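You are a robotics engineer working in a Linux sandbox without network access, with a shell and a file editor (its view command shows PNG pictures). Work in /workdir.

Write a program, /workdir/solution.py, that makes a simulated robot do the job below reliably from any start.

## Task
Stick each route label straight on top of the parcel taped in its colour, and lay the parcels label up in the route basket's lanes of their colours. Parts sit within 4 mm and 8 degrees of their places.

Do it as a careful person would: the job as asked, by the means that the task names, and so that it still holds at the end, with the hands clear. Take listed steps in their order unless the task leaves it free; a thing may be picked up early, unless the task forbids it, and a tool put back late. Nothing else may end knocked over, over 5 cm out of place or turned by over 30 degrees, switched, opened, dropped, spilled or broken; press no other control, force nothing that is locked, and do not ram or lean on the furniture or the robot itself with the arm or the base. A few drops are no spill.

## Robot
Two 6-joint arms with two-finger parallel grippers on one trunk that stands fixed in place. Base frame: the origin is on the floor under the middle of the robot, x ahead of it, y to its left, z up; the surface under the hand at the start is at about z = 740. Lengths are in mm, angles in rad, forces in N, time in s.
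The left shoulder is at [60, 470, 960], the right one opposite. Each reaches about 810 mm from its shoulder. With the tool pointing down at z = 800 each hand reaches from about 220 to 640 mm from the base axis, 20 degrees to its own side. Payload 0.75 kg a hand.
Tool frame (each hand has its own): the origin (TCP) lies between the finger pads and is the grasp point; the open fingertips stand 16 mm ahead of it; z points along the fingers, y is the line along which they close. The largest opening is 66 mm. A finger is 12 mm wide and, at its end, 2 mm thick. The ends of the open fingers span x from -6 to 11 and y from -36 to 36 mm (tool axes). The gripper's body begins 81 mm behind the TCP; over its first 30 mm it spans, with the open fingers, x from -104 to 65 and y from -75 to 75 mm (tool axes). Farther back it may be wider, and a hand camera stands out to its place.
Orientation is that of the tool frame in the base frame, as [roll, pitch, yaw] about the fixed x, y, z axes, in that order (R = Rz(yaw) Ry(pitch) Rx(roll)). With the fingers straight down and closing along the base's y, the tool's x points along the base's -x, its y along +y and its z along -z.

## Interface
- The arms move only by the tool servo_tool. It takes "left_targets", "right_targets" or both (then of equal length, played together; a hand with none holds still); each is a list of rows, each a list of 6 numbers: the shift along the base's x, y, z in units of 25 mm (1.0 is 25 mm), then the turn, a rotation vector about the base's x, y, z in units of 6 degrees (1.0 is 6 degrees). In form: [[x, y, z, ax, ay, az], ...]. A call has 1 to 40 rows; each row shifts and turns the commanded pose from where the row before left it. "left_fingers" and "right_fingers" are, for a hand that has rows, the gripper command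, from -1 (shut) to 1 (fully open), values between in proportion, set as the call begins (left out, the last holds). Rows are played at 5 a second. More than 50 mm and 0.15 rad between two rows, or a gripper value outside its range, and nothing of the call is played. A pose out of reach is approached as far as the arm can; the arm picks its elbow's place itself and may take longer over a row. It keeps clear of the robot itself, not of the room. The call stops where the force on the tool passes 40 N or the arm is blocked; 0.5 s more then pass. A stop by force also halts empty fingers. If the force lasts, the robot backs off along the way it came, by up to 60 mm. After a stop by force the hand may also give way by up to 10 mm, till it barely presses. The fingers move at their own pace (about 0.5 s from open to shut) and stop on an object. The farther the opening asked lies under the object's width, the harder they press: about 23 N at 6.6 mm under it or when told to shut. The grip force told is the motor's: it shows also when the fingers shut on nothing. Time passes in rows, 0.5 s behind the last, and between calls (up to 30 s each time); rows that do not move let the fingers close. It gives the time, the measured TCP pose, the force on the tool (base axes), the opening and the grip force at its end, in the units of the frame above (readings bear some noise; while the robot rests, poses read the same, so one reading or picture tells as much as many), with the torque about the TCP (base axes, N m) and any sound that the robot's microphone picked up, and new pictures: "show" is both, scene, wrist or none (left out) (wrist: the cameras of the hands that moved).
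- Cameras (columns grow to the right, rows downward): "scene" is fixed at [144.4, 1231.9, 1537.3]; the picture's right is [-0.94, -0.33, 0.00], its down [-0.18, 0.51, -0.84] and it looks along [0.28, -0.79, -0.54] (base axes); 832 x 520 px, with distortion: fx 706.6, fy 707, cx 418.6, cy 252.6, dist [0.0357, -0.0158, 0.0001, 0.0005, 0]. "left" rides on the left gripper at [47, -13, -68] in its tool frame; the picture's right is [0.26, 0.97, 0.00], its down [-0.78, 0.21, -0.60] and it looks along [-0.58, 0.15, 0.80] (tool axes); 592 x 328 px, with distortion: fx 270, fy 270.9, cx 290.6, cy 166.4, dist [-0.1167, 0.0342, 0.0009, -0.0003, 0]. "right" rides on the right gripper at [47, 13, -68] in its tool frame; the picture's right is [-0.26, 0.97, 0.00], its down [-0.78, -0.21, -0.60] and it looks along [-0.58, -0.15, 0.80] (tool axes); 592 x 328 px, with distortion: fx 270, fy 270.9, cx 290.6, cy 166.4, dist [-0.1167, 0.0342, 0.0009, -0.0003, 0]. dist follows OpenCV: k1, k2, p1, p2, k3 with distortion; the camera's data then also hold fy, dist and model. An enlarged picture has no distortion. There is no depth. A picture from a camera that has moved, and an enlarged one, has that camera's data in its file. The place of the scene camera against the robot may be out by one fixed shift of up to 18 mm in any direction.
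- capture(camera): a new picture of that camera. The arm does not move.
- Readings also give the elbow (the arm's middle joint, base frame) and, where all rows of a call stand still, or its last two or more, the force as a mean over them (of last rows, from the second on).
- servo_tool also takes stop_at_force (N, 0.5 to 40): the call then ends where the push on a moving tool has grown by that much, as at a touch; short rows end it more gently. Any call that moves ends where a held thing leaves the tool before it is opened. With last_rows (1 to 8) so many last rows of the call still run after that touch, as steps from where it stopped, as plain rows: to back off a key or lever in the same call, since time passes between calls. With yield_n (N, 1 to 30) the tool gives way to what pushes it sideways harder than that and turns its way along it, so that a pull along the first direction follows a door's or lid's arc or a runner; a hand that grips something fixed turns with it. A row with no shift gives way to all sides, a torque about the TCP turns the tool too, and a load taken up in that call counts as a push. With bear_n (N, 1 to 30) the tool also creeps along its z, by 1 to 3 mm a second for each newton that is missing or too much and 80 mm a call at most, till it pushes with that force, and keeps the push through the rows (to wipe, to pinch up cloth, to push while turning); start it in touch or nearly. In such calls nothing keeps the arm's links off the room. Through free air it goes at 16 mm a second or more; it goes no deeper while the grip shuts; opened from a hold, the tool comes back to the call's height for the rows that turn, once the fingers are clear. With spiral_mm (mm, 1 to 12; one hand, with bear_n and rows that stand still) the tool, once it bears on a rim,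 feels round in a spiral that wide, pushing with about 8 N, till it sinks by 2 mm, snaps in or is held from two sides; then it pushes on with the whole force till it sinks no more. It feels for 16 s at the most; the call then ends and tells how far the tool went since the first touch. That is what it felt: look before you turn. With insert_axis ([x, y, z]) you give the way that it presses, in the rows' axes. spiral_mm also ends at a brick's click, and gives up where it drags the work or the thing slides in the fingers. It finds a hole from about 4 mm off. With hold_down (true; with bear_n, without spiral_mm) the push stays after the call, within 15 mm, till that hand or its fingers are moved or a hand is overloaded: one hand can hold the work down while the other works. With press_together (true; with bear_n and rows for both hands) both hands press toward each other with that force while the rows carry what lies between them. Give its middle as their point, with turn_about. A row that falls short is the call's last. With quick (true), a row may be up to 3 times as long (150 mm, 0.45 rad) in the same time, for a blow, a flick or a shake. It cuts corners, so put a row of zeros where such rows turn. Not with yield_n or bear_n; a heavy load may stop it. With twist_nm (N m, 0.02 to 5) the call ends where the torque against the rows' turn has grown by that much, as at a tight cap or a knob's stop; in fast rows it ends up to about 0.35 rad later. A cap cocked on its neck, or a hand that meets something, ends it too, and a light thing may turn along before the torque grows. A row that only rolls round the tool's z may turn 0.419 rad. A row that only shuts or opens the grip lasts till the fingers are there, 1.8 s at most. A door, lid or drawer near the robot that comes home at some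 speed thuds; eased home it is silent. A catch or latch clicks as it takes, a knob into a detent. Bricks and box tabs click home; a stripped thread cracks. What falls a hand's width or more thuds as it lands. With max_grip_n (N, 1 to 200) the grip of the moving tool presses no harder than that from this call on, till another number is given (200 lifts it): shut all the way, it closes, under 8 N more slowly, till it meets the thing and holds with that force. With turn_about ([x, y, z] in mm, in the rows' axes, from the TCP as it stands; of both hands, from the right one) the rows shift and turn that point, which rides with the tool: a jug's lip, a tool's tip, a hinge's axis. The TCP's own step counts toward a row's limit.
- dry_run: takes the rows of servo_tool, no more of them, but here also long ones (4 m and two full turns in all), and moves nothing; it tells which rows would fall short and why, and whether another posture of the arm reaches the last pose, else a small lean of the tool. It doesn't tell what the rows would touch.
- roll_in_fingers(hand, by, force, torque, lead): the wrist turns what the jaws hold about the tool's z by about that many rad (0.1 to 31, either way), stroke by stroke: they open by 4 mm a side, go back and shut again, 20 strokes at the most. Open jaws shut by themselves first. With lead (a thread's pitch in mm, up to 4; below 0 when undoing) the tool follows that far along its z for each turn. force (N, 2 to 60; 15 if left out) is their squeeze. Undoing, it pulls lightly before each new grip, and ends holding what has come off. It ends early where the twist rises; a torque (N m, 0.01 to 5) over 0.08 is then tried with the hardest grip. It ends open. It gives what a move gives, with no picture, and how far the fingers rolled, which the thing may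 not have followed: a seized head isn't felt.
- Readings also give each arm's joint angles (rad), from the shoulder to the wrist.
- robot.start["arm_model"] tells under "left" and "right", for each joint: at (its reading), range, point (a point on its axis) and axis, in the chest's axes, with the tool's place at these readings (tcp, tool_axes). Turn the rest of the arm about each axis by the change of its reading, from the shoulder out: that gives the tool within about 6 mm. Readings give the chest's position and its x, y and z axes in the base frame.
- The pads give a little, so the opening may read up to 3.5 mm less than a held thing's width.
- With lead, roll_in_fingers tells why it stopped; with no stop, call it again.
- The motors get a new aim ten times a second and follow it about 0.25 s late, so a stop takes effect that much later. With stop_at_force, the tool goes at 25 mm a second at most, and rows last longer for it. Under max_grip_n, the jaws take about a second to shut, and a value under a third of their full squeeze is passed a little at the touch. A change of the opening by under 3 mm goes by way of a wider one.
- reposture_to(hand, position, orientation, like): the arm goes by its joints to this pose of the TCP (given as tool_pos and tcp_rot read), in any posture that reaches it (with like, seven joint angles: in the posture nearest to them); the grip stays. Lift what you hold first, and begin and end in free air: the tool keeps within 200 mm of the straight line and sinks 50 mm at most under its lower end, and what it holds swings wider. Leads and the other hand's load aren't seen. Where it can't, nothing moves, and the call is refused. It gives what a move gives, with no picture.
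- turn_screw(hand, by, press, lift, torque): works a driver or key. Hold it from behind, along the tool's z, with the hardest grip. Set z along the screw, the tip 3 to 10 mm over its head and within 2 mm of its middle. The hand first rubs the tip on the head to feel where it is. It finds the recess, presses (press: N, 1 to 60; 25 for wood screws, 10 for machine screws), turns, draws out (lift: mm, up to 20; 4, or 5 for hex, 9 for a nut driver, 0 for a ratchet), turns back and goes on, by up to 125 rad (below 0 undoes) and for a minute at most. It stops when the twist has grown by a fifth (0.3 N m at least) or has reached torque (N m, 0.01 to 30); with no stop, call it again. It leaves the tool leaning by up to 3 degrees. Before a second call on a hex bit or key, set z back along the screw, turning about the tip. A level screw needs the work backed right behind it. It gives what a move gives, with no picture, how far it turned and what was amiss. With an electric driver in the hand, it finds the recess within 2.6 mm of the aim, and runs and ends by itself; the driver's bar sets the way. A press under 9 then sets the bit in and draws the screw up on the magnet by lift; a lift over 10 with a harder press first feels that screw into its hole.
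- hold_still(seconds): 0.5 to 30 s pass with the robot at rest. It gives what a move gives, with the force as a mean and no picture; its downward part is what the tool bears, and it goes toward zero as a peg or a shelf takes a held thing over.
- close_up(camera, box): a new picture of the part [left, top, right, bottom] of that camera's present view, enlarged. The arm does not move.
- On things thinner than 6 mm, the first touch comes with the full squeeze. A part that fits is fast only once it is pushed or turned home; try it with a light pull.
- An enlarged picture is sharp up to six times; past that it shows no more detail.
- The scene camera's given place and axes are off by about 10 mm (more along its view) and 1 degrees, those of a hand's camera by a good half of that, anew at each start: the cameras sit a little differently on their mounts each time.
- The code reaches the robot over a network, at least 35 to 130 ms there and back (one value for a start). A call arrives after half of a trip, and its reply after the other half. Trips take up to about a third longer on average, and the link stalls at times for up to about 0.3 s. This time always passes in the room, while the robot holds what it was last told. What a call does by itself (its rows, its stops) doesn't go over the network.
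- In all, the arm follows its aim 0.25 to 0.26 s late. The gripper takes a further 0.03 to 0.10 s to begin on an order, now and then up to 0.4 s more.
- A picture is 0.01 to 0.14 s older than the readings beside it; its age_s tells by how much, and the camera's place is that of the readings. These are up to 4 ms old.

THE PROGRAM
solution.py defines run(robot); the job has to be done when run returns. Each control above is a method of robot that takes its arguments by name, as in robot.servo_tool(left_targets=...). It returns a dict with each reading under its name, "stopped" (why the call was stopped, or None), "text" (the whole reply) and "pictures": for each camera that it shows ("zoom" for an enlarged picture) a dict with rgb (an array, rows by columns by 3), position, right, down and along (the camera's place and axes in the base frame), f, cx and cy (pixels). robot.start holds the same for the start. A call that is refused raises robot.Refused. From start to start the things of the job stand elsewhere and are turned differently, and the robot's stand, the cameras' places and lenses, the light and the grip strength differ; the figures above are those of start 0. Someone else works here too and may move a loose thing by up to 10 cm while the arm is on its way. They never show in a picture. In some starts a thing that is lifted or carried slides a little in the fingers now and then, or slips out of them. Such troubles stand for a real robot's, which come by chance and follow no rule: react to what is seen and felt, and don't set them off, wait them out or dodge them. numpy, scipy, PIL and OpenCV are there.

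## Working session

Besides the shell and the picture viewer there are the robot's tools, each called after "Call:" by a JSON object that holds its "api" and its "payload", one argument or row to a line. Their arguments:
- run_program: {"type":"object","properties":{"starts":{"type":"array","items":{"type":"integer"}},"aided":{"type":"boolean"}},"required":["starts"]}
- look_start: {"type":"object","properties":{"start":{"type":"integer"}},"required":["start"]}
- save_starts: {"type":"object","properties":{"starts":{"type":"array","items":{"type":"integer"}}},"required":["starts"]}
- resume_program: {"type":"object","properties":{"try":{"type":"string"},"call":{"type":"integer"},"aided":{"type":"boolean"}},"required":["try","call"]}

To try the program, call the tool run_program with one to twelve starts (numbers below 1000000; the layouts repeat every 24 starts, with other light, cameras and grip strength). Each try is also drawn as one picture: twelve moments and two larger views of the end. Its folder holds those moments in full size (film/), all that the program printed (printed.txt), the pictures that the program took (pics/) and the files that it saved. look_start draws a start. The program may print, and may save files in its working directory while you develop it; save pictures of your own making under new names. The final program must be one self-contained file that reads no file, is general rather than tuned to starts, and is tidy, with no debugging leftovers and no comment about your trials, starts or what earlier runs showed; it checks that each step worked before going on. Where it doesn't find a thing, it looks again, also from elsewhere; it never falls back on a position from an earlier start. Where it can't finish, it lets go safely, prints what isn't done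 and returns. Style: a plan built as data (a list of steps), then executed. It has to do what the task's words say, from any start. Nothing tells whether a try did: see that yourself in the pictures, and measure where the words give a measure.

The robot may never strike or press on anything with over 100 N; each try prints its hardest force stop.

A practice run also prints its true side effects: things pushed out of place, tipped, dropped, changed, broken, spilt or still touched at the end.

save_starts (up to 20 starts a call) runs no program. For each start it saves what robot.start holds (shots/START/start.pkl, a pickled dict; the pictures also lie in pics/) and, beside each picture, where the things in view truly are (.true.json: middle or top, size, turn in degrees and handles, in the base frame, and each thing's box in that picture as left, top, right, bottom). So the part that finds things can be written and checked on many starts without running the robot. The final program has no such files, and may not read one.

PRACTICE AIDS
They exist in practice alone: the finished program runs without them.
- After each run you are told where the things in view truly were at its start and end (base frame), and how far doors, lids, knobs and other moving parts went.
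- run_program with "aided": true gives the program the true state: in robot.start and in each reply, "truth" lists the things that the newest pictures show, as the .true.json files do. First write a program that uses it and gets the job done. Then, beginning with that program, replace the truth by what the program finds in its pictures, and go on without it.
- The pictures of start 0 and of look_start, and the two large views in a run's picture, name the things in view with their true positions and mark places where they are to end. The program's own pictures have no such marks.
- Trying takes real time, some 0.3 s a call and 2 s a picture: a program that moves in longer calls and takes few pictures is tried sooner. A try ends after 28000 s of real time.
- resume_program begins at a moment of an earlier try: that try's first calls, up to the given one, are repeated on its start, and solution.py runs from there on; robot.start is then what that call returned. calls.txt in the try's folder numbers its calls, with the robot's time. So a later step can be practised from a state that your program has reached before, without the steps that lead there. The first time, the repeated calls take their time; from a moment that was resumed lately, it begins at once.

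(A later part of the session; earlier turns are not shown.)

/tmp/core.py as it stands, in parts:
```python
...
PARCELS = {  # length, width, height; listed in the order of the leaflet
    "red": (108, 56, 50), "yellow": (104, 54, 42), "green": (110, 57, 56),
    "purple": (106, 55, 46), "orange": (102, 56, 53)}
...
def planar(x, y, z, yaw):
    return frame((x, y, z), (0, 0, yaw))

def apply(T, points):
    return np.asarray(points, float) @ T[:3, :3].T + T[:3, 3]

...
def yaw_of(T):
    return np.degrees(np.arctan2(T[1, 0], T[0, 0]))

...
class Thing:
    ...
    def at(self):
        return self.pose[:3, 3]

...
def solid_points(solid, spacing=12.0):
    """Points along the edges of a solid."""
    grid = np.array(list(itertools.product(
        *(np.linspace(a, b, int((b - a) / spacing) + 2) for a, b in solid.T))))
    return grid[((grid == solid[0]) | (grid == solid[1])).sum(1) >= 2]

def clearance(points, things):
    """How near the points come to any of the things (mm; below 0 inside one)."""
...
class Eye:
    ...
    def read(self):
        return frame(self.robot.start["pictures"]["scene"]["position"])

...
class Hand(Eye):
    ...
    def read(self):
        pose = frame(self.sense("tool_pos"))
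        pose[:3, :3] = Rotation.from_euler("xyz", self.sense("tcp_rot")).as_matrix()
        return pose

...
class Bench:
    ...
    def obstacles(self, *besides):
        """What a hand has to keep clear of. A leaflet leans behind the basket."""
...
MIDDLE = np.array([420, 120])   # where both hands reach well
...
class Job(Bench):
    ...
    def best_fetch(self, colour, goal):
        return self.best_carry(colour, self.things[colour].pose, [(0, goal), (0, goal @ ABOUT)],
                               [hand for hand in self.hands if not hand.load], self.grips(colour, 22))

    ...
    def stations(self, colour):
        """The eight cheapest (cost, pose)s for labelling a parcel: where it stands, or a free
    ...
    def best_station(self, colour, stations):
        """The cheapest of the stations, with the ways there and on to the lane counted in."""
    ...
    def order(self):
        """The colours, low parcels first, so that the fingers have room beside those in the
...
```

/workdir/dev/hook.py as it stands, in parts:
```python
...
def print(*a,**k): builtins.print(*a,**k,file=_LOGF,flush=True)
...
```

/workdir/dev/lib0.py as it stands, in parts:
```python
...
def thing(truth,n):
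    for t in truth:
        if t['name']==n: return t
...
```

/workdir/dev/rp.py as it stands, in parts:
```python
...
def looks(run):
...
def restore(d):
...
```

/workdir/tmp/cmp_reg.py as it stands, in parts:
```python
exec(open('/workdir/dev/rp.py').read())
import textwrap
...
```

```bash
cd /workdir && cat dev/rp.py && ls runs | tail -40 && ls runs/045_start140 | head -20 && sed -n 1,174p src/c_models.py
```

```text
"replay looks of a run offline"
import glob,json,pickle,sys,zlib,os,time
exec(open('/workdir/dev/dbg.py').read())
for f in sorted(glob.glob('/workdir/src/[e-z]_*.py')): exec(open(f).read())
def looks(run):
    run=glob.glob(f'/workdir/runs/{run}*')[0]; out=[]
    pics=[p for p in sorted(glob.glob(run+'/pics/*.png'),key=lambda p:int(os.path.basename(p).split('_')[0])) if not os.path.basename(p).startswith('000_')]
    with open(run+'/looks.pkl','rb') as f:
        while True:
            try: d=pickle.loads(zlib.decompress(pickle.load(f)))
            except EOFError: break
            d['pic']=pics[d['n']-1] if d['n']<=len(pics) else None; out.append(d)
    return {d['L']:d for d in out}
def mk(d):
    if d is None: return None
    t=Thing.__new__(Thing); t.__dict__.update(d); t.edges=t.edges.astype(float); return t
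class FR: pass
def restore(d):
    r=FR(); r.start={'pictures':{'scene':{'position':d['scene_at']}}}
    job=Job(r); job.reading=d['reading']; job.anchored=d['anchored']; job.things={n:mk(t) for n,t in d['things'].items()}
    for e in (job.scene,*job.hands):
        for k,x in d['eyes'][e.name].items(): setattr(e,k,copy.copy(x))
        e.load=mk(e.load)
        if e.load and e.load.name in job.things: e.load=job.things[e.load.name]
    eye={e.name:e for e in (job.scene,*job.hands)}[d['eye']]
    def view(part=None):
        v=View.__new__(View); v.__dict__.update(copy.deepcopy(d['view'])); v.rgb=cv2.imread(d['pic'])[...,::-1].copy(); v.image=cv2.GaussianBlur(features(v.rgb),(0,0),0.8); return v
    eye.view=view
    return job,eye
def tp(d,name):
    n={'basket':'route basket','dispenser':'label dispenser'}.get(name,name+'-taped parcel' if name in PARCELS else name)
    t=d['truth'].get(n)
    return None if t is None else planar(*t['centre'],t['yaw']+90)
045_start132
045_start134
045_start136
045_start137
045_start140
046_start144
046_start145
046_start146
046_start147
046_start148
046_start149
046_start150
046_start151
046_start152
046_start153
046_start154
046_start155
048_start155
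049_start155
050_start147
050_start151
050_start155
052_start156
052_start157
052_start158
052_start159
052_start160
052_start161
052_start162
052_start163
052_start164
052_start165
052_start166
052_start167
053_start161
054_start167
055_start167
056_start161
057_start166
058_start162
L001_scene.jpg
L002_left.jpg
L003_scene.jpg
L004_left.jpg
L005_left.jpg
L006_left.jpg
L007_left.jpg
L008_left.jpg
L009_left.jpg
L010_left.jpg
L011_left.jpg
L012_left.jpg
L013_left.jpg
L014_left.jpg
L015_left.jpg
L016_left.jpg
L017_left.jpg
L018_left.jpg
L019_left.jpg
L020_left.jpg
# ---------------------------------------------------------------- the shapes of the job

def band_edges(colour):
    """A label's colour band, in the label's frame: x runs from the tab toward the band."""
    start, end, half = BAND
    return patch((BAND_MIDDLE, 0, 0), ((end - start) / 2, 0, 0), (0, half, 0),
                 contrast(colour, "white", 0.3), room=2.5, spacing=4)


def band_marks(colour):
    return [(colour, (BAND_MIDDLE, y, 0)) for y in (-14, -7, 0, 7, 14)]


def make_label(colour, pose, flat_from=-LABEL[0] / 2):
    """A label on a parcel, as far as it lies flat."""
    x, y, white = LABEL[0] / 2, LABEL[1] / 2, contrast("white", "card", 1.0)
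    edges = band_edges(colour) + [edge((flat_from + 2, s * y, 0), (x - 2, s * y, 0), (0, s, 0), white,
                                       [UP], room=2, spacing=4, fine=True) for s in (1, -1)]
    edges += [edge((end, 2 - y, 0), (end, y - 2, 0), (end, 0, 0), white, [UP], room=2, spacing=4, fine=True)
              for end in (x, -x) if end >= flat_from]
    return Thing(colour + " label", pose, edges, [box((-x, x), (-y, y), (-0.2, 0))], band_marks(colour))


def make_parcel(colour, pose, covered=False, label=None):
    """A parcel about the middle of its top, x along its tape. A label may cover the tape; label
    is its pose on the parcel once that is known."""
    length, width, height = PARCELS[colour]
    radius, tape, bare = 2.0, TAPE_WIDTH / 2, 44 * covered
    half, middle = np.array([length, width, height]) / 2 - radius, np.array([0, 0, -height / 2])
    card, axes, edges = contrast("card", "table"), np.eye(3), []
    for along, (i, j) in ((0, (1, 2)), (1, (0, 2)), (2, (0, 1))):
        for si, sj in itertools.product((1, -1), repeat=2):
            faces = (si * axes[i], sj * axes[j])
            line, reach = middle + half * (faces[0] + faces[1]), half[along] - 2
            spans = [(-reach, -tape - 2), (tape + 2, reach)] if along == 1 else [(-reach, reach)]
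            edges += [edge(line + a * axes[along], line + b * axes[along], faces[0] + faces[1], card,
                           faces, radius, 3.5 if covered else 5, 3 if along == 1 else 5) for a, b in spans]
    for sx in (1, -1):
        edges.append(edge((sx * half[0], 2 - tape, -radius), (sx * half[0], tape - 2, -radius), (sx, 0, 1),
                          contrast(colour, "table"), [(sx, 0, 0), UP], radius, 5, 3))
    weights = contrast(colour, "card", 1.0 if colour in ("yellow", "orange") else 0.3)
    marks = [(colour, (x, 0, 0)) for x in np.linspace(-47, 47, 11) if abs(x) >= bare]
    for sx, sy in itertools.product((1, -1), repeat=2):
        x, y = sx * length / 2, sy * tape
        edges.append(edge((sx * bare, y, 0), (x - 2 * sx, y, 0), (0, sy, 0), weights, [UP], room=8))
        edges.append(edge((x, y, -3), (x, y, -0.55 * height), (0, sy, 0), weights, [(sx, 0, 0)], room=8))
    if label is not None:
        stuck = make_label(colour, label)
        edges.append(moved([stuck.edges], label))
        marks += [(colour, apply(label, point)) for _, point in stuck.marks]
    solid = box((-length / 2, length / 2), (-width / 2, width / 2), (-height, 0))
    parcel = Thing(colour, pose, edges, [solid], marks)
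    parcel.covered = covered
    return parcel


def lane_offset(colour):
    return (2 - list(PARCELS).index(colour)) * LANE_PITCH


def make_basket(pose):
    """The basket about the middle of its underside, x toward its sign."""
    edges, blue, dividers = [], contrast("blue", "table"), np.arange(-1.5, 2) * LANE_PITCH
    corner = [(54 + 20 * np.cos(a), 176.4 + 20 * np.sin(a)) for a in np.radians([0, 30, 60, 90])]
    for sx, sy in itertools.product((1, -1), repeat=2):
        ring = np.array([(74, 0), *corner, (0, 196.4)]) * (sx, sy)
        for a, b in zip(ring, ring[1:]):
            out = unit(np.cross((*(b - a), 0), UP)) * sx * sy
            edges.append(edge((*a, 38.7), (*b, 38.7), out, blue, [UP, out - 0.35 * UP], 4.4, room=8,
                              spacing=8 if a[0] == b[0] else 4))
        edges.append(edge((62 * sx, 0, 1), (62 * sx, 170 * sy, 1), (sx, 0, -1), blue,
                          [(sx, 0, -0.35)], room=8, spacing=12, fine=True))
    for x, z, out, face in ((67.5, RIM, (-1, 0, -1), (-1, 0, 0)), (67.5, SIGN, (-1, 0, 1), (1, 0, 0))):
        edges.append(edge((x, -170, z), (x, 170, z), out, contrast("white", "blue"), [face], spacing=12))
    for colour in PARCELS:
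        edges += patch((67.5, lane_offset(colour), 58.5), (0, 0, 9.9), (0, 30.5, 0),
                       contrast(colour, "white", 0.3))
    for x, y in itertools.product(np.arange(-3, 4, 2) * 11.63, np.arange(-10, 11) * 16.31):
        if np.abs(y - dividers).min() > 7:
            edges += patch((x, y, 2), (4.4, 0, 0), (0, 4, 0), contrast("table", "blue"), room=3,
                           spacing=9, fine=True)
    walls = [box((-78, -64), (-200, 200), (0, RIM)), box((64, 78), (-200, 200), (0, RIM)),
             box((-78, 78), (-200, -186), (0, RIM)), box((-78, 78), (186, 200), (0, RIM)),
             box((67, 72), (-192, 192), (0, SIGN))]
    return Thing("basket", pose, edges, walls + [box((-66, 66), (y - 2, y + 2), (0, 30)) for y in dividers],
                 [("blue", (-73, y, RIM - 1)) for y in range(-160, 161, 40)])


def make_waiting_label(colour, pose):
    """A label on the dispenser, with its tab standing out over the bench."""
    tab, back, half = contrast("white", "table", 1.0), -LABEL[0] / 2, LABEL[1] / 2
    edges = band_edges(colour) + [
        edge((back, 2 - half, 0), (back, half - 2, 0), (-1, 0, 0), tab, [UP], room=2.5, spacing=3),
        *(edge((back + 2, s * half, 0), (-16, s * half, 0), (0, s, 0), tab, [UP], room=2, spacing=3)
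          for s in (1, -1))]
    return Thing(colour + " label", pose, edges, [box((back, -14), (-half, half), (-1, 0))], band_marks(colour))


def make_dispenser(pose, slots):
    """The dispenser about the middle of its row of labels, x away from their tabs.
    slots tells how far along y the label of each colour lies."""
    dark, liner = contrast("dark", "table", 1.0) * (1, 0, 0), contrast("liner", "dark", 1.0)
    labels = [make_waiting_label(colour, frame((0, y, 0))) for colour, y in slots.items()]
    edges = [moved([label.edges], label.pose) for label in labels]
    for y in np.arange(-150, 151, 5):
        if all(abs(y - slot) > LABEL[1] / 2 + 8 for slot in slots.values()):
            edges.append(edge((-7.5, y - 2, 0), (-7.5, y + 2, 0), (-1, 0, 0), liner, [UP], fine=True))
    edges += [edge((80.5, -150, -1.6), (80.5, 150, -1.6), (1, 0, 0), liner, [UP], room=3, spacing=10, fine=True),
              edge((-4, -148, -LINER), (-4, 148, -LINER), (-1, 0, -1), dark, [(-1, 0, 0)], spacing=12)]
    for s in (1, -1):
        edges += [edge((-5, 152 * s, 0), (76, 152 * s, 0), (0, s, 0), liner, [UP], room=3, spacing=10),
                  edge((0, 154 * s, -LINER), (80, 154 * s, -LINER), (0, s, -1), dark, [(0, s, 0)], spacing=12)]
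        edges += [edge((x, 154 * s, 3 - LINER), (x, 154 * s, -8), (out, s, 0), dark,
                       [(out, 0, 0), (0, s, 0)], spacing=10) for x, out in ((-4, -1), (84, 1))]
    solids = [box((-4, 84), (-154, 154), (-LINER, -1)), box((-14, -4), (-154, 154), (-6, -1))]
    solids += [label.solids[0] + label.at for label in labels]
    dispenser = Thing("dispenser", pose, edges, solids, [(c, (BAND_MIDDLE, y, 0)) for c, y in slots.items()])
    dispenser.slots = slots
    return dispenser


def make_fingers(width):
    """The edges of both fingers that the hand's own camera sees, in the tool frame."""
    edges, dark = [], contrast("dark", "table", 1.0) * (1, 0, 0)
    for s in (1, -1):
        outer, inner = np.array([7.3, s * (width / 2 + 2.5), TIP]), np.array([-2.3, s * width / 2, TIP])
        for start, slope, out in ((outer, np.array([0.21, 0.42 * s, -1]), (1, s, 0)),
                                  (inner, np.array([-0.35, 0.09 * s, -1]), (-1, -s, 0))):
            edges.append(edge(start + 1.5 * slope, start + 28 * slope, out, dark, spacing=1.5, room=3))
        edges.append(edge(inner + (1, 0, 0), inner + (8, 0, 0), (0, -s, 0.1), dark, spacing=0.8, room=3))
    return Thing("fingers", np.eye(4), edges, doubt=np.zeros(6))


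def finger_section(width, side, back):
    """The corners of a finger's cross-section, so far back from its tip."""
    xs = (max(-2.3 - 0.38 * back, -30), min(7.3 + 0.25 * back, 27))
    ys = (width / 2, width / 2 + min(2.5 + 0.43 * back, 30))
    return np.array([(x, side * y, TIP - back) for x in xs for y in ys])


HAND_BODY = [box((-43, 27), (-75, 75), (-97, -73)), box((-120, -30), (-22, 22), (-135, -93)),
             box((27, 65), (-30, 30), (-100, -68)), box((-35, 35), (-35, 35), (-230, -97))]


@functools.lru_cache(maxsize=None)
def hand_points(width):
    """Points all over a hand with its fingers that far open, in the tool frame."""
    points = []
    for side, back in itertools.product((1, -1), [0, 5, 10, 16, 23, 31, 40, 50, 62, 75]):
        corners = finger_section(width, side, back)
        points += [corners, (corners[:2] + corners[2:]) / 2]
    for low, high in HAND_BODY:
        grid = np.array(list(itertools.product(
            *(np.linspace(a, b, int((b - a) / 16) + 2) for a, b in zip(low, high)))))
        points.append(grid[((grid == low) | (grid == high)).sum(1) >= 2])
    return np.vstack(points)


def solid_points(solid, spacing=12.0):
    """Points along the edges of a solid."""
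    grid = np.array(list(itertools.product(
        *(np.linspace(a, b, int((b - a) / spacing) + 2) for a, b in solid.T))))
    return grid[((grid == solid[0]) | (grid == solid[1])).sum(1) >= 2]


def clearance(points, things):
    """How near the points come to any of the things (mm; below 0 inside one)."""
    least = 1000.0
    for thing in things:
        local = apply(inverse(thing.pose), points)
        for low, high in thing.solids:
            gaps = np.maximum(low - local, local - high)
            least = min(least, (np.linalg.norm(np.maximum(gaps, 0), axis=1) + np.minimum(gaps.max(1), 0)).min())
    return least
```

```bash
cd /workdir && cat src/e_hands.py
```

```text
# ---------------------------------------------------------------- cameras and hands

class Trouble(Exception):
    """A step did not work out. The plan is taken up again at it, or so many steps back."""

    def __init__(self, reason, back=0):
        super().__init__(reason)
        self.back = back


class Eye:
    """A camera. error leads from its pose as read to its pose on the map of the bench."""

    def __init__(self, bench, name):
        self.bench, self.robot, self.name = bench, bench.robot, name
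        self.error, self.lens = np.zeros(6), np.eye(4)
        self.doubt = np.array([10, 10, 10, 0.8, 0.8, 0.8])
        self.load = None

    @property
    def read(self):
        return frame(self.robot.start["pictures"]["scene"]["position"])

    @property
    def pose(self):
        return nudged(self.read, self.error)

    def view(self, part=None):
        """A new picture, or an enlarged part, placed on the map and with the arms masked out."""
        reply = (self.robot.capture(camera=self.name) if part is None
                 else self.robot.close_up(camera=self.name, box=part))
        view = View(reply["pictures"][self.name if part is None else "zoom"])
        view.mount = self.lens @ inverse(self.read) @ view.pose
        view.pose, view.pivot, view.doubt = self.pose @ view.mount, self.pose[:3, 3], self.doubt
        for hand in self.bench.hands:
            for hull in hand.hulls(fingers_only=hand is self):
                view.hide(hull)
        return view

    def adopt(self, view):
        """Take over where a fitted picture says that the camera is."""
        self.error = between(self.read, view.pose @ inverse(view.mount))
        self.doubt = np.array([3, 3, 3, 0.2, 0.2, 0.2])


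class Hand(Eye):
    """An arm with its gripper and camera. load is the thing it holds, at grasp in its frame."""
    LOST = np.array([14, 14, 10, 3, 3, 2.5])
    SURE = np.array([4, 4, 3, 1.2, 1.2, 1.2])
    LADEN = np.array([2, 2, 1.5, 0.3, 0.3, 0.4])

    def __init__(self, bench, name):
        super().__init__(bench, name)
        self.doubt, self.grasp, self.sure_at = self.LOST, np.eye(4), None
        self.errors = []             # poses as read, each with the error found there
        self.turning = np.zeros(7)    # the side to which each joint last turned

    def sense(self, what):
        return self.bench.reading[f"{self.name}_{what}"]

    @property
    def read(self):
        pose = frame(self.sense("tool_pos"))
        pose[:3, :3] = Rotation.from_euler("xyz", self.sense("tcp_rot")).as_matrix()
        return pose

    @property
    def width(self):
        return self.sense("width")

    @property
    def joints(self):
        return np.array(self.sense("joint angles"))

    @property
    def has_parcel(self):
        return self.load is not None and self.load.name in PARCELS

    def hulls(self, fingers_only):
        """The convex parts of the hand and arm, as points on the map."""
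        parts = [np.vstack([finger_section(self.width, side, back) for back in backs])
                 for side in (1, -1) for backs in ((0, 20, 45), (45, 55, 65, 75, 90))]
        if fingers_only:
            return [apply(self.pose, part) for part in parts]
        parts = [apply(self.pose, part) for part in parts + [solid_points(s, 80) for s in HAND_BODY]]
        joints = [shoulder(self.name) - 60 * UP, self.sense("elbow"), apply(self.pose, (0, 0, -200))]
        cube = solid_points(box((-38, 38), (-38, 38), (-38, 38)), 80)
        return parts + [np.vstack([cube + a, cube + b]) for a, b in zip(joints, joints[1:])]

    def calibrate(self):
        """Find how the camera sits on the hand from where it sees the fingers."""
        view = self.view()
        view.hidden[:] = 0
        view.image = smoothed(np.dstack([view.rgb.max(-1)] * 3))   # the dark blue basket turns light
        mount, fits = inverse(self.lens) @ view.mount, []
        for depth in range(-12, 13, 4):
            fingers, trial = make_fingers(self.width), copy.copy(view)
            fingers.pose, trial.pose = shifted(inverse(mount), (0, 0, depth)), np.eye(4)
            search(trial, fingers, 18, [0], step=1.5)
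            trial.pose, fingers.pose = inverse(fingers.pose), np.eye(4)
            trial.pivot, trial.doubt = trial.pose[:3, 3].copy(), np.array([30, 30, 30, 0.6, 0.6, 0.6])
            fit(trial, [fingers], reaches=(3, 2, 1.5, 1, 1))
            fits.append((fingers.found, fingers.match, trial.pose))
        _, match, pose = max(fits, key=lambda entry: entry[0])
        if match > 0.7:
            self.lens = pose @ inverse(mount)
        return match > 0.7

    def view(self, part=None):
        near = self.sure_at is not None and apart(self.sure_at, self.read) < 80
        self.doubt = self.LADEN if self.has_parcel else self.SURE if near else self.LOST
        return super().view(part)

    def adopt(self, view):
        super().adopt(view)
        self.sure_at = self.read
        if not self.has_parcel:
            self.errors.append((self.sure_at, self.error))
        self.carry()

    def recall(self, goal):
        """Take the error that the hand had when it was nearest to a pose."""
        goal = nudged(goal, -self.error)
        if self.errors and apart(self.sure_at, goal) > 60:
            self.sure_at, self.error = min(self.errors[::-1], key=lambda entry: apart(entry[0], goal) // 25)

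    def forget(self):
        """Fall back on the hand's usual error, and be unsure of it."""
        if self.errors:
            self.error = np.median([error for _, error in self.errors], axis=0)
        self.errors, self.sure_at = [], None
        self.carry()

    def carry(self):
        """Keep the load with the hand on the map, or leave it where it has slipped out."""
        if self.load:
            self.load.pose = self.pose @ self.grasp
        if self.has_parcel and self.width < 35:
            lost, self.load = self.load, None
            self.bench.rest(lost)
            self.bench.missing.add(lost.name)
            raise Trouble(f"the {lost.name} parcel slipped out")

    def margin(self, pose, branch=1):
        """How far the joints stay from their limits at a pose of the map."""
        return joints_for(self.name, nudged(pose, -self.error), branch)[1]

    def easy_branch(self, pose):
        """The wrist's branch in which the last joint is nearer to its middle at a pose."""
        joints = joints_for(self.name, nudged(pose, -self.error), 1)[0]
        return 1 if joints is not None and abs(joints[6]) < np.pi / 2 else -1

    def body(self):
        """Points all over the hand and what it holds, in the tool frame."""
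        held = [apply(self.grasp, solid_points(solid)) for solid in self.load.solids] if self.load else []
        return np.vstack([hand_points(round(self.width)), *held])

    def servo(self, rows, **options):
        """Play rows of mm and degrees; tells whether they were cut short."""
        for first in range(0, len(rows), 40):
            targets = (np.array(rows[first:first + 40]) / (25, 25, 25, 6, 6, 6)).tolist()
            self.bench.reading = self.robot.servo_tool(**{f"{self.name}_targets": targets}, **options)
            self.carry()
            if self.bench.reading["stopped"]:
                return True
        return False

    def lead(self, joints):
        """How far the command has to run ahead of the tool to overcome the joints' friction."""
        pose = pose_for(self.name, joints)
        lever = np.linalg.norm(pose[:2, 3] - 100 * pose[:2, 2] - shoulder(self.name)[:2])
        friction = np.array([4, 0.023 * lever, 0, 7.5, 4, 3, 3.5]) / 1000
        return between(pose, pose_for(self.name, joints + friction * self.turning))

    def rows_along(self, poses, pace):
        """The rows that lead straight from each pose to the next, at pace mm a row."""
        def joints_at(pose, otherwise):
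            joints = joints_for(self.name, nudged(pose, -self.error), np.sign(self.joints[5]))[0]
            return otherwise if joints is None else joints

        rows, joints = [], joints_at(poses[0], self.joints)
        lead = self.lead(joints)
        for a, b in zip(poses, poses[1:]):
            step, count = between(a, b), int(apart(a, b) / pace) + 1
            for k in range(1, count + 1):
                following = joints_at(nudged(a, step * k / count), joints)
                self.turning = np.clip(self.turning + (following - joints) / 0.001, -1, 1)
                joints, before, lead = following, lead, self.lead(following)
                rows.append(step / count + lead - before)
        return np.array(rows)

    def move(self, *poses, pace=24.0, **options):
        """Go straight through the poses; tells whether it was cut short."""
        return self.servo(self.rows_along([self.pose, *poses], pace), **options)

    def follow(self, poses):
        """Step from pose to pose, each time making up for where the last step ended."""
        for a, b in zip(poses, poses[1:]):
            rows = self.rows_along([a, b], 3)
            self.servo(rows + 0.6 * np.clip(between(self.pose, a), -4, 4) / len(rows))

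    def reach(self, *poses, pace=24.0, within=2.0):
        """Move, then make up for what the soft joints fell short."""
        for attempt in range(3):
            way, stopped = unit(between(self.pose, poses[-1])[:3]), self.move(*poses, pace=pace)
            poses, rest = poses[-1:], between(self.pose, poses[-1])
            if stopped or rest[:3] @ way > (10 if pace < 20 else 25 if attempt else np.inf):
                raise Trouble(f"the {self.name} hand was held up on its way")
            if np.linalg.norm(rest[:3]) < within and np.linalg.norm(rest[3:]) < within:
                return

    def settle(self, goal, within):
        """Hop sideways till the tool is over or under a pose. Each hop ends on the way down,
        so that the joints' friction is the same each time."""
        for _ in range(4):
            miss = between(self.pose, goal) * (1, 1, 0, 0, 0, 1)
            if np.linalg.norm(miss) < within:
                return
            there = nudged(self.pose, 0.65 * miss)
            self.move(shifted(there, UP * 15), there, pace=5)

    def rise(self, height, pace=12.0):
        self.move(shifted(self.pose, UP * height), pace=pace)

    def set_width(self, width, rows=3):
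        self.servo([np.zeros(6)] * rows, **{f"{self.name}_fingers": float(np.clip(width / 33 - 1, -1, 1))})

    def way_is_free(self, goal, branch):
        """Whether the straight way to a pose is clear of things and smooth for the joints."""
        step, joints, body = between(self.pose, goal), self.joints, self.body()
        if np.linalg.norm(step[3:]) > 150:
            return False
        count = int(apart(self.pose, goal) / 20) + 1
        obstacles = self.bench.obstacles(self.load)
        needed = min(20, *(clearance(apply(end, body), obstacles) - 1 for end in (self.pose, goal)))
        for k in range(1, count + 1):
            pose = nudged(self.pose, step * k / count)
            following, margin = joints_for(self.name, nudged(pose, -self.error), branch)
            if (margin < 0 or np.abs(following - joints).max() > 0.4
                    or clearance(apply(pose, body), obstacles) < needed):
                return False
            joints = following
        return True

    def raised(self, pose, above):
        """The pose, lifted till hand and load are that far above the tallest thing."""
        lowest = apply(pose, self.body())[:, 2].min()
        return shifted(pose, UP * max(0, TABLE + SIGN + above - lowest))

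    def drawn_in(self, pose, branch):
        """The pose, drawn toward the shoulder as far as it lies out of reach."""
        inward = unit((shoulder(self.name) - pose[:3, 3]) * (1, 1, 0))
        poses = (shifted(pose, inward * way) for way in range(0, 121, 5))
        return next((nearer for nearer in poses if self.margin(nearer, branch) > 0.02), pose)

    def travel(self, goal, branch=1, within=4.0):
        """Go to a pose: straight if the way is free, else over the top of everything."""
        free = self.way_is_free(self.drawn_in(goal, branch), branch)
        self.recall(goal)
        high, higher, goal = (self.drawn_in(pose, branch)
                              for pose in (self.raised(goal, 25), self.raised(goal, 60), goal))
        if not free:
            self.clear(25)
            if not self.way_is_free(high, branch):
                self.clear(60)
                self.reposture(higher, branch)
            if apart(high, goal) > 15:
                self.reach(high, within=15)
        self.reach(goal, within=within)

    def clear(self, above):
        """Rise till hand and load are that far above the tallest thing."""
        height = self.raised(self.pose, above)[2, 3] - self.pose[2, 3]
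        if height > 5:
            self.rise(height, pace=20)

    def reposture(self, pose, branch):
        """Go to a pose by the joints."""
        joints = joints_for(self.name, nudged(pose, -self.error), branch)[0]
        if joints is None:
            raise Trouble(f"a place is out of the {self.name} hand's reach")
        goal, turning = pose_for(self.name, joints), np.sign(joints - self.joints)
        try:
            self.bench.reading = self.robot.reposture_to(
                hand=self.name, position=goal[:3, 3].tolist(), like=joints.tolist(),
                orientation=Rotation.from_matrix(goal[:3, :3]).as_euler("xyz").tolist())
        except self.robot.Refused:
            self.steer(joints)
        self.turning = turning
        self.carry()

    def steer(self, joints):
        """Lead the tool along the way on which all joints turn evenly, with the shoulder raised
        wherever that way dips. The arm may halt where its wrist straightens, and then goes on."""
        def aloft(joints):
            poses = (pose_for(self.name, joints - lift * np.eye(7)[1]) for lift in np.arange(0, 0.5, 0.01))
            return next(pose for pose in poses if apply(pose, body)[:, 2].min() >= lowest)

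        body = self.body()
        for _ in range(10):
            lowest = min(TABLE + SIGN + 40, *(apply(pose_for(self.name, end), body)[:, 2].min()
                                              for end in (self.joints, joints)))
            way = np.linspace(self.joints, joints, int(np.abs(joints - self.joints).max() / 0.06) + 2)
            if self.servo([between(a, b) for a, b in itertools.pairwise(map(aloft, way))]):
                break
            if np.abs(joints - self.joints).max() < 0.3:
                return
        raise Trouble(f"the {self.name} arm finds no way to turn its wrist")


# ---------------------------------------------------------------- the map of the bench

ROBOT = Thing("robot", np.eye(4), solids=[box((-200, 188), (-700, 700), (600, 845)),
                                          box((0, 120), (410, 530), (800, 1200)),
                                          box((0, 120), (-530, -410), (800, 1200))])
TILTS = [np.array(turn) for turn in itertools.product((0, -3, 3), repeat=3)]


class Bench:
    """Where everything is, kept up to date from the pictures."""

    def __init__(self, robot):
        self.robot, self.reading, self.things, self.anchored = robot, robot.start, {}, False
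        self.missing, self.last_view = set(), None
        self.scene = Eye(self, "scene")
        self.hands = self.left, self.right = Hand(self, "left"), Hand(self, "right")

    def other(self, hand):
        return self.left if hand is self.right else self.right

    def standing(self):
        return [thing for thing in self.things.values() if all(thing is not hand.load for hand in self.hands)]

    def obstacles(self, *besides):
        """What a hand has to keep clear of. A leaflet leans behind the basket."""
        things = [ROBOT, *(thing for thing in self.standing() if thing not in besides)]
        if "basket" in self.things:
            behind = frame(self.things["basket"].at + (95, 0, 0), (0, 22, 0))
            things.append(Thing("leaflet", behind, solids=[box((0, 200), (-400, 300), (-50, 290))]))
        if self.things.get("dispenser") in things:
            things.append(self.berth())
        return things

    def berth(self):
        """The room about and under the labels' tabs, which shift at a touch."""
        dispenser = self.things["dispenser"]
        return Thing("tabs", dispenser.pose,
                     solids=[box((-45, -14), (y - 29, y + 29), (-LINER, 6)) for y in dispenser.slots.values()])

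    def register(self, eye, view):
        """Fit the camera to the things of the map; gives those that are seen in their places,
        and those that are plainly not."""
        def attempt(start, reaches):
            trial, twins = copy.copy(start), [copy.copy(thing) for thing in things]
            fit(trial, twins, loads, (*reaches, 5, 3.5, 2.5, 2, 2))
            return sum(twin.found for twin in twins if twin.fits), trial, twins

        loads = [hand.load for hand in self.hands if hand.load]
        things = [thing for thing in self.standing()
                  if view.shows(view.project(thing.outline(view, loads)[0])[0]).sum() >= 15]
        attempts, lost = [attempt(view, ())], view.doubt[0] > 5
        if things and lost:
            pivot, start = frame(view.pivot), copy.copy(view)
            together = Thing("all", pivot, [moved([t.edges], inverse(pivot) @ t.pose) for t in things])
            search(view, together, 40 if self.anchored else 60, TILTS if eye is not self.scene else [0], loads, step=5)
            start.pose = pivot @ inverse(together.pose) @ view.pose
            start.pivot = (start.pose @ inverse(view.mount))[:3, 3]
            attempts += [attempt(start, (12, 9, 7)), attempt(start, ())]
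        found, trial, twins = max(attempts, key=lambda entry: entry[0])
        if found < (35 if lost else 25):
            return [], []
        seen = [thing for thing, twin in zip(things, twins) if twin.fits]
        view.pose, view.pivot = trial.pose, trial.pivot
        fit(view, seen, loads + [thing for thing in things if thing not in seen], (3.5, 2.5, 2, 2))
        return seen, [thing for thing, twin in zip(things, twins) if twin.sought > 45 and twin.match < 0.3]

    def guesses(self, view, name):
        """Where a thing may be in a picture: about its last place first, then by its colour."""
        known = self.things.get(name)
        if name.endswith("label"):
            yield label_guesses(view, known, self.things["dispenser"])
            return
        if known:
            for reach in (36, 120):
                yield [(known.guessed_at(known.pose), reach, np.arange(-3, 4) * (7.5 if name in PARCELS else 3))]
        if name in PARCELS:
            yield labelled_guesses(view, known) if known and known.covered else parcel_guesses(view, name)
        else:
            yield basket_guesses(view) if name == "basket" else dispenser_guesses(view)

    def look(self, eye, *names, part=None):
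        """Take a picture and update the map from it; gives the named things that were not seen."""
        view = eye.view(part)
        if eye is not self.scene and eye.has_parcel:
            self.check_load(eye, view)
        seen, absent = self.register(eye, view)
        if eye is self.scene:
            names = [*names, *(thing.name for thing in absent if thing.name not in names)]
        for name in names:
            if self.things.get(name) in seen:
                continue
            for guesses in self.guesses(view, name):
                thing = best_guess(view, guesses, seen)
                if thing:
                    self.things[name] = thing
                    seen.append(thing)
                    if name in PARCELS:
                        self.rest(thing)
                    break
        if any(thing.doubt[0] > KNOWN[0] for thing in seen):
            fit(view, seen, [hand.load for hand in self.hands if hand.load])
        for thing in seen:
            thing.doubt = np.minimum(thing.doubt, KNOWN)
        if seen:
            eye.adopt(view)
        if len(seen) > 1 and eye is not self.scene and not self.anchored:
            self.anchor(-eye.error[:3] * (1, 1, 0), eye)
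        self.last_view = view
        self.missing = (self.missing | set(names)) - {thing.name for thing in seen}
        return [name for name in names if self.things.get(name) not in seen]

    def rest(self, parcel):
        """Stand a parcel level on the map, on the bench or on the basket's floor."""
        basket = self.things.get("basket")
        inside = basket is not None and (np.abs(apply(inverse(basket.pose), parcel.at)[:2]) < (70, 190)).all()
        parcel.pose = planar(*parcel.at[:2], TABLE + FLOOR * inside + PARCELS[parcel.name][2], yaw_of(parcel.pose))

    def remake(self, thing):
        """Put a new shape of a thing on the map."""
        thing.doubt = KNOWN
        self.things[thing.name] = thing

    def anchor(self, shift, hand):
        """Shift the map, which came from the far scene camera, to where a hand finds things."""
        for thing in self.things.values():
            thing.pose = shifted(thing.pose, shift)
        for eye in (self.scene, hand):
            eye.error[:3] += shift
        for other in self.hands:
            other.errors = [(other.sure_at, other.error)] * (other is hand)
        self.anchored = True

    def see(self, eye, *names):
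        """Look, and make sure that these things are about where the map has them."""
        before = [self.things[name].pose for name in names]
        anchored, missed = self.anchored, self.look(eye, *names)
        if missed:
            raise Trouble(f"the {eye.name} camera does not see the {missed[0]} where it was")
        for name, pose in zip(names, before):
            if anchored and np.linalg.norm(between(pose, self.things[name].pose)) > 18:
                raise Trouble(f"the {name} has been moved")
        return self.last_view

    def check_load(self, hand, view):
        """Measure how a parcel sits in the fingers."""
        parcel, still = copy.copy(hand.load), copy.copy(view)
        still.doubt, parcel.doubt = np.zeros(6), np.array([5, 5, 4, 3, 3, 3.0])
        fit(still, [parcel])
        if parcel.match > 0.5:
            hand.grasp = inverse(hand.pose) @ parcel.pose
            hand.carry()
        return parcel.match > 0.5
```

```bash
cd /workdir && cat > dev/park.py <<'E'
exec(open('/workdir/dev/rp.py').read())
L=looks('045_start140')
ks=sorted(L)
print(len(ks))
for n in ks[:8]:
    d=L[n]; print(n,d['eye'],d['anchored'],list(d['things']))
job,eye=restore(L[4])
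for n,t in job.things.items(): print(n,np.round(t.at),round(yaw_of(t.pose)))
corners = np.vstack([apply(thing.pose, solid_points(solid, 999)) for thing in job.things.values() for solid in thing.solids])
job.known_bench = cv2.convexHull(corners[:, :2].astype(np.float32))
print(np.round(job.known_bench[:,0]))
t=time.time(); print(job.order(), time.time()-t)
for c in PARCELS:
    st=job.stations(c); print(c,[(round(a),np.round(p[:2,3]).tolist(),round(yaw_of(p))) for a,p in st][:3], job.best_station(c,st)[0])
img=np.full((1000,1200,3),255,np.uint8)
def px(p): return (int(600-p[1]),int(900-p[0]))
for n,t in job.things.items():
    for s in t.solids:
        pts=apply(t.pose,solid_points(s,999))
        h=cv2.convexHull(np.array([px(p) for p in pts],np.int32)); cv2.polylines(img,[h],True,(0,0,0),1)
    cv2.putText(img,n,px(t.at),0,0.5,(200,0,0))
cv2.polylines(img,[np.array([px(p) for p in job.known_bench[:,0]],np.int32)],True,(0,0,255),1)
cv2.imwrite('/workdir/tmp/map.png',img)
E
python3 dev/park.py; ls runs/052_start164 runs/052_start164/film
```

```text
195
1 scene False []
2 left False ['basket', 'dispenser', 'red', 'yellow', 'green', 'purple', 'orange']
3 scene True ['basket', 'dispenser', 'red', 'yellow', 'green', 'purple', 'orange']
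4 left True ['basket', 'dispenser', 'red', 'yellow', 'green', 'purple', 'orange']
5 left True ['basket', 'dispenser', 'red', 'yellow', 'green', 'purple', 'orange']
6 left True ['basket', 'dispenser', 'red', 'yellow', 'green', 'purple', 'orange']
7 left True ['basket', 'dispenser', 'red', 'yellow', 'green', 'purple', 'orange']
8 left True ['basket', 'dispenser', 'red', 'yellow', 'green', 'purple', 'orange']
basket [559. 294. 740.] -5
dispenser [ 410. -113.  815.] 6
red [332. 129. 790.] 12
yellow [359. 487. 782.] 67
green [320.  15. 796.] 89
purple [352. 225. 786.] 167
orange [347. 360. 793.] -11
[[ 653.  487.]
 [ 355.  546.]
 [ 314.  450.]
 [ 302.  397.]
 [ 291.  342.]
 [ 273.  146.]
 [ 290.  -39.]
 [ 388. -262.]
 [ 413. -268.]
 [ 423. -267.]
 [ 511. -257.]
 [ 619.   88.]
 [ 620.  102.]
 [ 652.  473.]]
['yellow', 'purple', 'red', 'orange', 'green'] 31.435134410858154
red [] inf
yellow [] inf
green [] inf
purple [] inf
orange [] inf
runs/052_start164:
calls.txt
film
film.png
pics
printed.txt
solution.py

runs/052_start164/film:
00_0s.png
01_65s.png
02_91s.png
03_127s.png
04_163s.png
05_240s.png
06_298s.png
07_414s.png
08_505s.png
09_692s.png
10_786s.png
11_918s.png
```

Call:
{"api": "look_start", "payload": {
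  "start": 164
}}

```text
time: 0.0
left_tool_pos: [313.8, 164.0, 1045.7]
left_tcp_rot: [3.124, -0.014, 3.14]
left_wrist_force: [0.1, 0.9, -0.2]
left_ft_torque: [-0.03, -0.05, -0.02]
left_width: 65.9
left_grip_force: 0.1
left_joint angles: [0.878, 0.145, 0.0, 1.436, 0.0, 1.583, 0.874]
left_elbow: [125.1, 390.9, 1247.8]
right_tool_pos: [385.3, -159.0, 967.0]
right_tcp_rot: [-3.128, -0.016, -3.135]
right_wrist_force: [-0.5, 1.0, -0.4]
right_ft_torque: [0.02, -0.05, 0.02]
right_width: 65.9
right_grip_force: 0.1
right_joint angles: [0.763, 0.351, 0.0, 1.403, 0.002, 1.41, 0.754]
right_elbow: [175.2, -360.1, 1221.0]
chest position: [-0.0, -0.1, 960.0]
chest axes: [[1.0, 0.0004, 0.0], [-0.0004, 1.0, 0.0], [0.0, 0.0, 1.0]]
pictures: runs/059_start164/pics/000_scene.png, runs/059_start164/pics/000_right.png, runs/059_start164/pics/000_left.png
```

View /workdir/runs/059_start164/pics/000_scene.png

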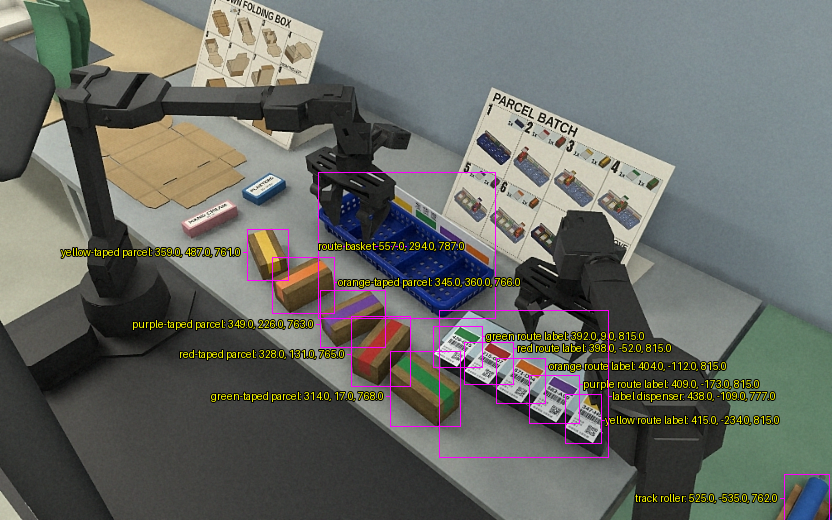

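View /workdir/tmp/map.png

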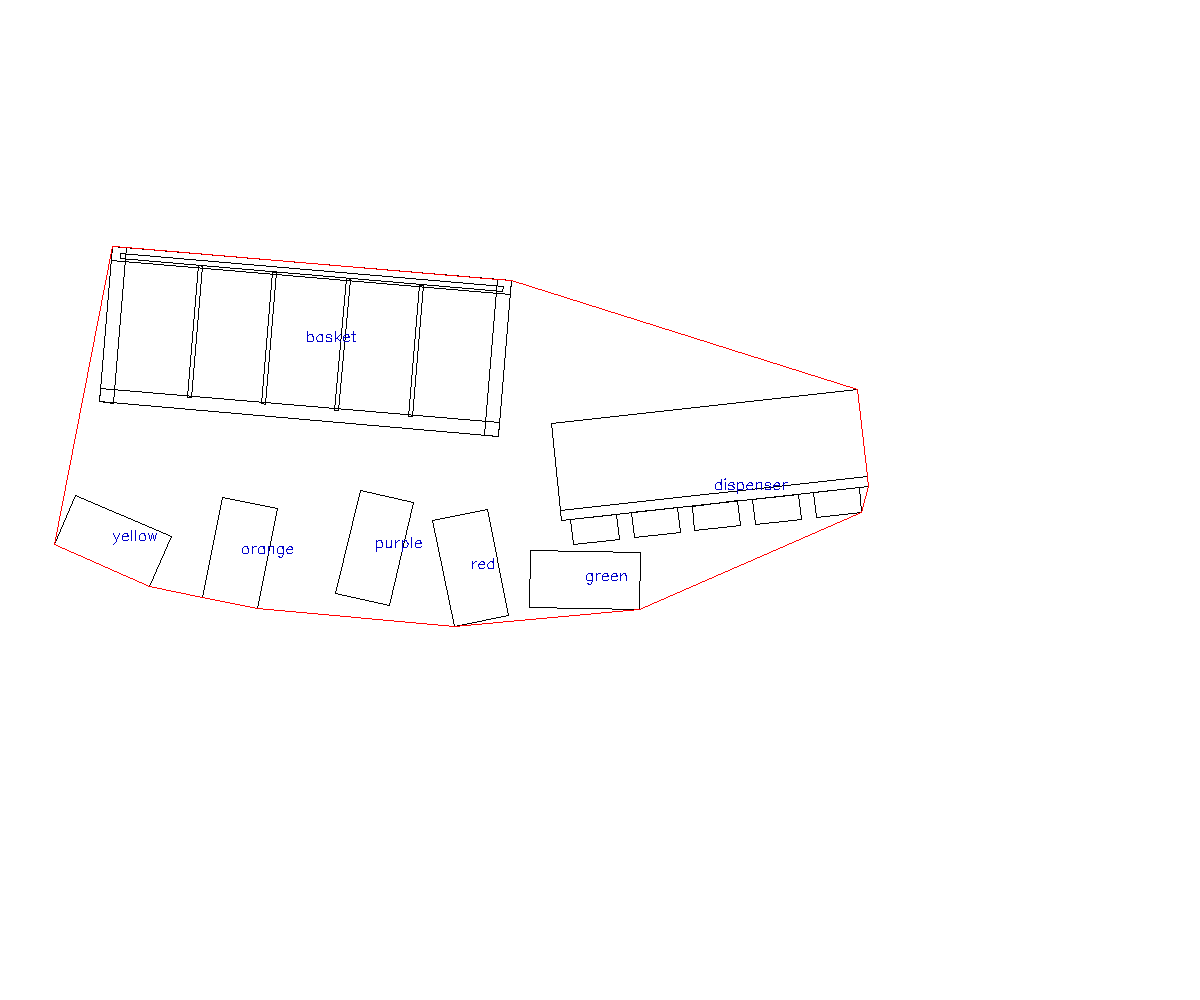

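```bash
cd /workdir && cat > dev/park.py <<'E'
exec(open('/workdir/dev/rp.py').read())
L=looks('045_start140')
job,eye=restore(L[4])
corners = np.vstack([apply(thing.pose, solid_points(solid, 999)) for thing in job.things.values() for solid in thing.solids])
job.known_bench = cv2.convexHull(corners[:, :2].astype(np.float32))
for other in ('red','purple','green'):
    p=job.things[other]; obst=job.obstacles(p); pts=solid_points(p.solids[0])
    t=time.time(); out=[]
    for x in range(280,640,20):
        for y in range(-260,560,20):
            if cv2.pointPolygonTest(job.known_bench,(x,y),True)>30 and np.linalg.norm((x,y)-MIDDLE)>120:
                for yaw in range(0,180,15):
                    pose=planar(x,y,p.at[2],yaw); g=clearance(apply(pose,pts),obst)
                    if g>10: out.append((x,y,yaw,g,pose))
    print(other,len(out),time.time()-t)
    for x,y,yaw,g,pose in out:
        t=time.time(); c=job.best_fetch(other,pose)
        if c.hand: print('  ',x,y,yaw,round(g),round(c.cost),c.hand.name,c.opening,round(time.time()-t,1))
E
timeout 550 python3 dev/park.py | head -120
```

```text
red 37 3.5949325561523438
   420 440 75 11 0 left 66 0.0
   440 340 90 11 6 left 66 0.1
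   440 360 90 11 24 left 66 0.3
   440 380 90 10 10 left 66 0.1
   440 440 75 16 0 left 66 0.0
   440 440 90 13 0 left 66 0.0
   440 460 75 18 0 left 66 0.0
   440 460 90 11 0 left 66 0.0
   440 480 60 13 0 left 66 0.0
   440 480 75 18 0 left 66 0.0
   540 -60 105 15 150 right 66 1.3
   540 -40 90 19 138 left 66 1.3
   540 -40 105 17 184 right 62 1.9
   540 -20 90 21 112 left 66 1.2
   540 0 90 24 84 left 66 0.6
   540 0 105 21 88 left 66 1.2
   540 20 90 19 75 left 66 0.8
   540 20 105 15 49 left 66 0.4
   540 20 120 12 69 left 66 1.2
   560 20 0 23 111 left 66 1.2
   560 20 15 22 161 right 66 1.3
   560 20 30 19 144 right 66 1.3
   560 20 45 14 144 right 66 1.3
   560 20 60 13 147 right 66 1.3
   560 20 75 15 164 right 66 1.3
   560 20 90 17 106 left 66 1.3
   560 20 105 13 71 left 66 0.6
   560 20 120 13 46 left 66 0.4
   560 20 135 17 50 left 66 0.5
   560 20 150 19 54 left 66 0.5
   560 20 165 19 76 left 66 1.3
   560 40 0 21 76 left 66 0.7
   560 40 165 16 47 left 66 0.5
purple 178 3.575562000274658
   320 200 15 13 5 left 66 0.0
   320 220 0 26 0 left 66 0.0
   320 220 15 33 0 left 66 0.0
   320 220 30 20 0 left 66 0.0
   320 220 45 11 0 left 66 0.0
   320 220 165 15 0 left 66 0.0
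   320 240 0 45 0 left 66 0.0
   320 240 15 47 0 left 66 0.0
   320 240 30 39 0 left 66 0.0
   320 240 45 31 0 left 66 0.0
   320 240 60 25 0 left 66 0.0
   320 240 75 23 0 left 66 0.0
   320 240 90 25 0 left 66 0.0
   320 240 105 28 0 left 66 0.0
   320 240 120 24 0 left 66 0.0
   320 240 135 23 0 left 66 0.0
   320 240 150 27 0 left 66 0.0
   320 240 165 34 0 left 66 0.0
   320 260 0 38 0 left 66 0.0
   320 260 15 27 0 left 66 0.0
   320 260 30 20 0 left 66 0.0
   320 260 45 16 0 left 66 0.0
   320 260 60 16 0 left 66 0.0
   320 260 75 20 0 left 66 0.0
   320 260 90 18 0 left 66 0.0
   320 260 105 16 0 left 66 0.0
   320 260 120 17 0 left 66 0.0
   320 260 135 23 0 left 66 0.0
   320 260 150 32 0 left 66 0.0
   320 260 165 45 0 left 66 0.0
   320 280 0 18 0 left 66 0.0
   320 280 150 12 0 left 66 0.0
   320 280 165 25 0 left 66 0.0
   340 220 0 25 0 left 66 0.0
   340 220 15 29 0 left 66 0.0
   340 220 30 16 0 left 66 0.0
   340 220 165 13 0 left 66 0.0
   340 240 0 45 0 left 66 0.0
   340 240 15 43 0 left 66 0.0
   340 240 30 36 0 left 66 0.0
   340 240 45 27 0 left 66 0.0
   340 240 60 21 0 left 66 0.0
   340 240 75 19 0 left 66 0.0
   340 240 90 21 0 left 66 0.0
   340 240 105 24 0 left 66 0.0
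   340 240 120 20 0 left 66 0.0
   340 240 135 19 0 left 66 0.0
   340 240 150 23 0 left 66 0.0
   340 240 165 32 0 left 66 0.0
   340 260 0 35 0 left 66 0.0
   340 260 15 23 0 left 66 0.0
   340 260 30 16 0 left 66 0.0
   340 260 45 12 0 left 66 0.0
   340 260 60 12 0 left 66 0.0
   340 260 75 17 0 left 66 0.0
   340 260 90 14 0 left 66 0.0
   340 260 105 12 0 left 66 0.0
   340 260 120 13 0 left 66 0.0
   340 260 135 19 0 left 66 0.0
   340 260 150 28 0 left 66 0.0
   340 260 165 40 0 left 66 0.0
   340 280 0 15 0 left 66 0.0
   340 280 165 21 0 left 66 0.0
   360 240 0 45 0 left 66 0.0
   360 240 15 44 0 left 66 0.0
   360 240 30 32 0 left 66 0.0
   360 240 45 23 0 left 66 0.0
   360 240 60 17 0 left 66 0.0
   360 240 75 15 0 left 66 0.0
   360 240 90 19 0 left 66 0.0
   360 240 105 20 0 left 66 0.0
   360 240 120 16 0 left 66 0.0
   360 240 135 15 0 left 66 0.0
   360 240 150 26 0 left 66 0.0
   360 240 165 38 0 left 66 0.0
   360 260 0 35 0 left 66 0.0
   360 260 15 26 0 left 66 0.0
   360 260 30 12 0 left 66 0.0
   360 260 75 13 0 left 66 0.0
   360 260 90 10 0 left 66 0.0
   360 260 135 15 0 left 66 0.0
   360 260 150 24 0 left 66 0.0
   360 260 165 36 0 left 66 0.0
   360 280 0 15 3 left 66 0.0
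   360 280 165 17 2 left 66 0.0
```

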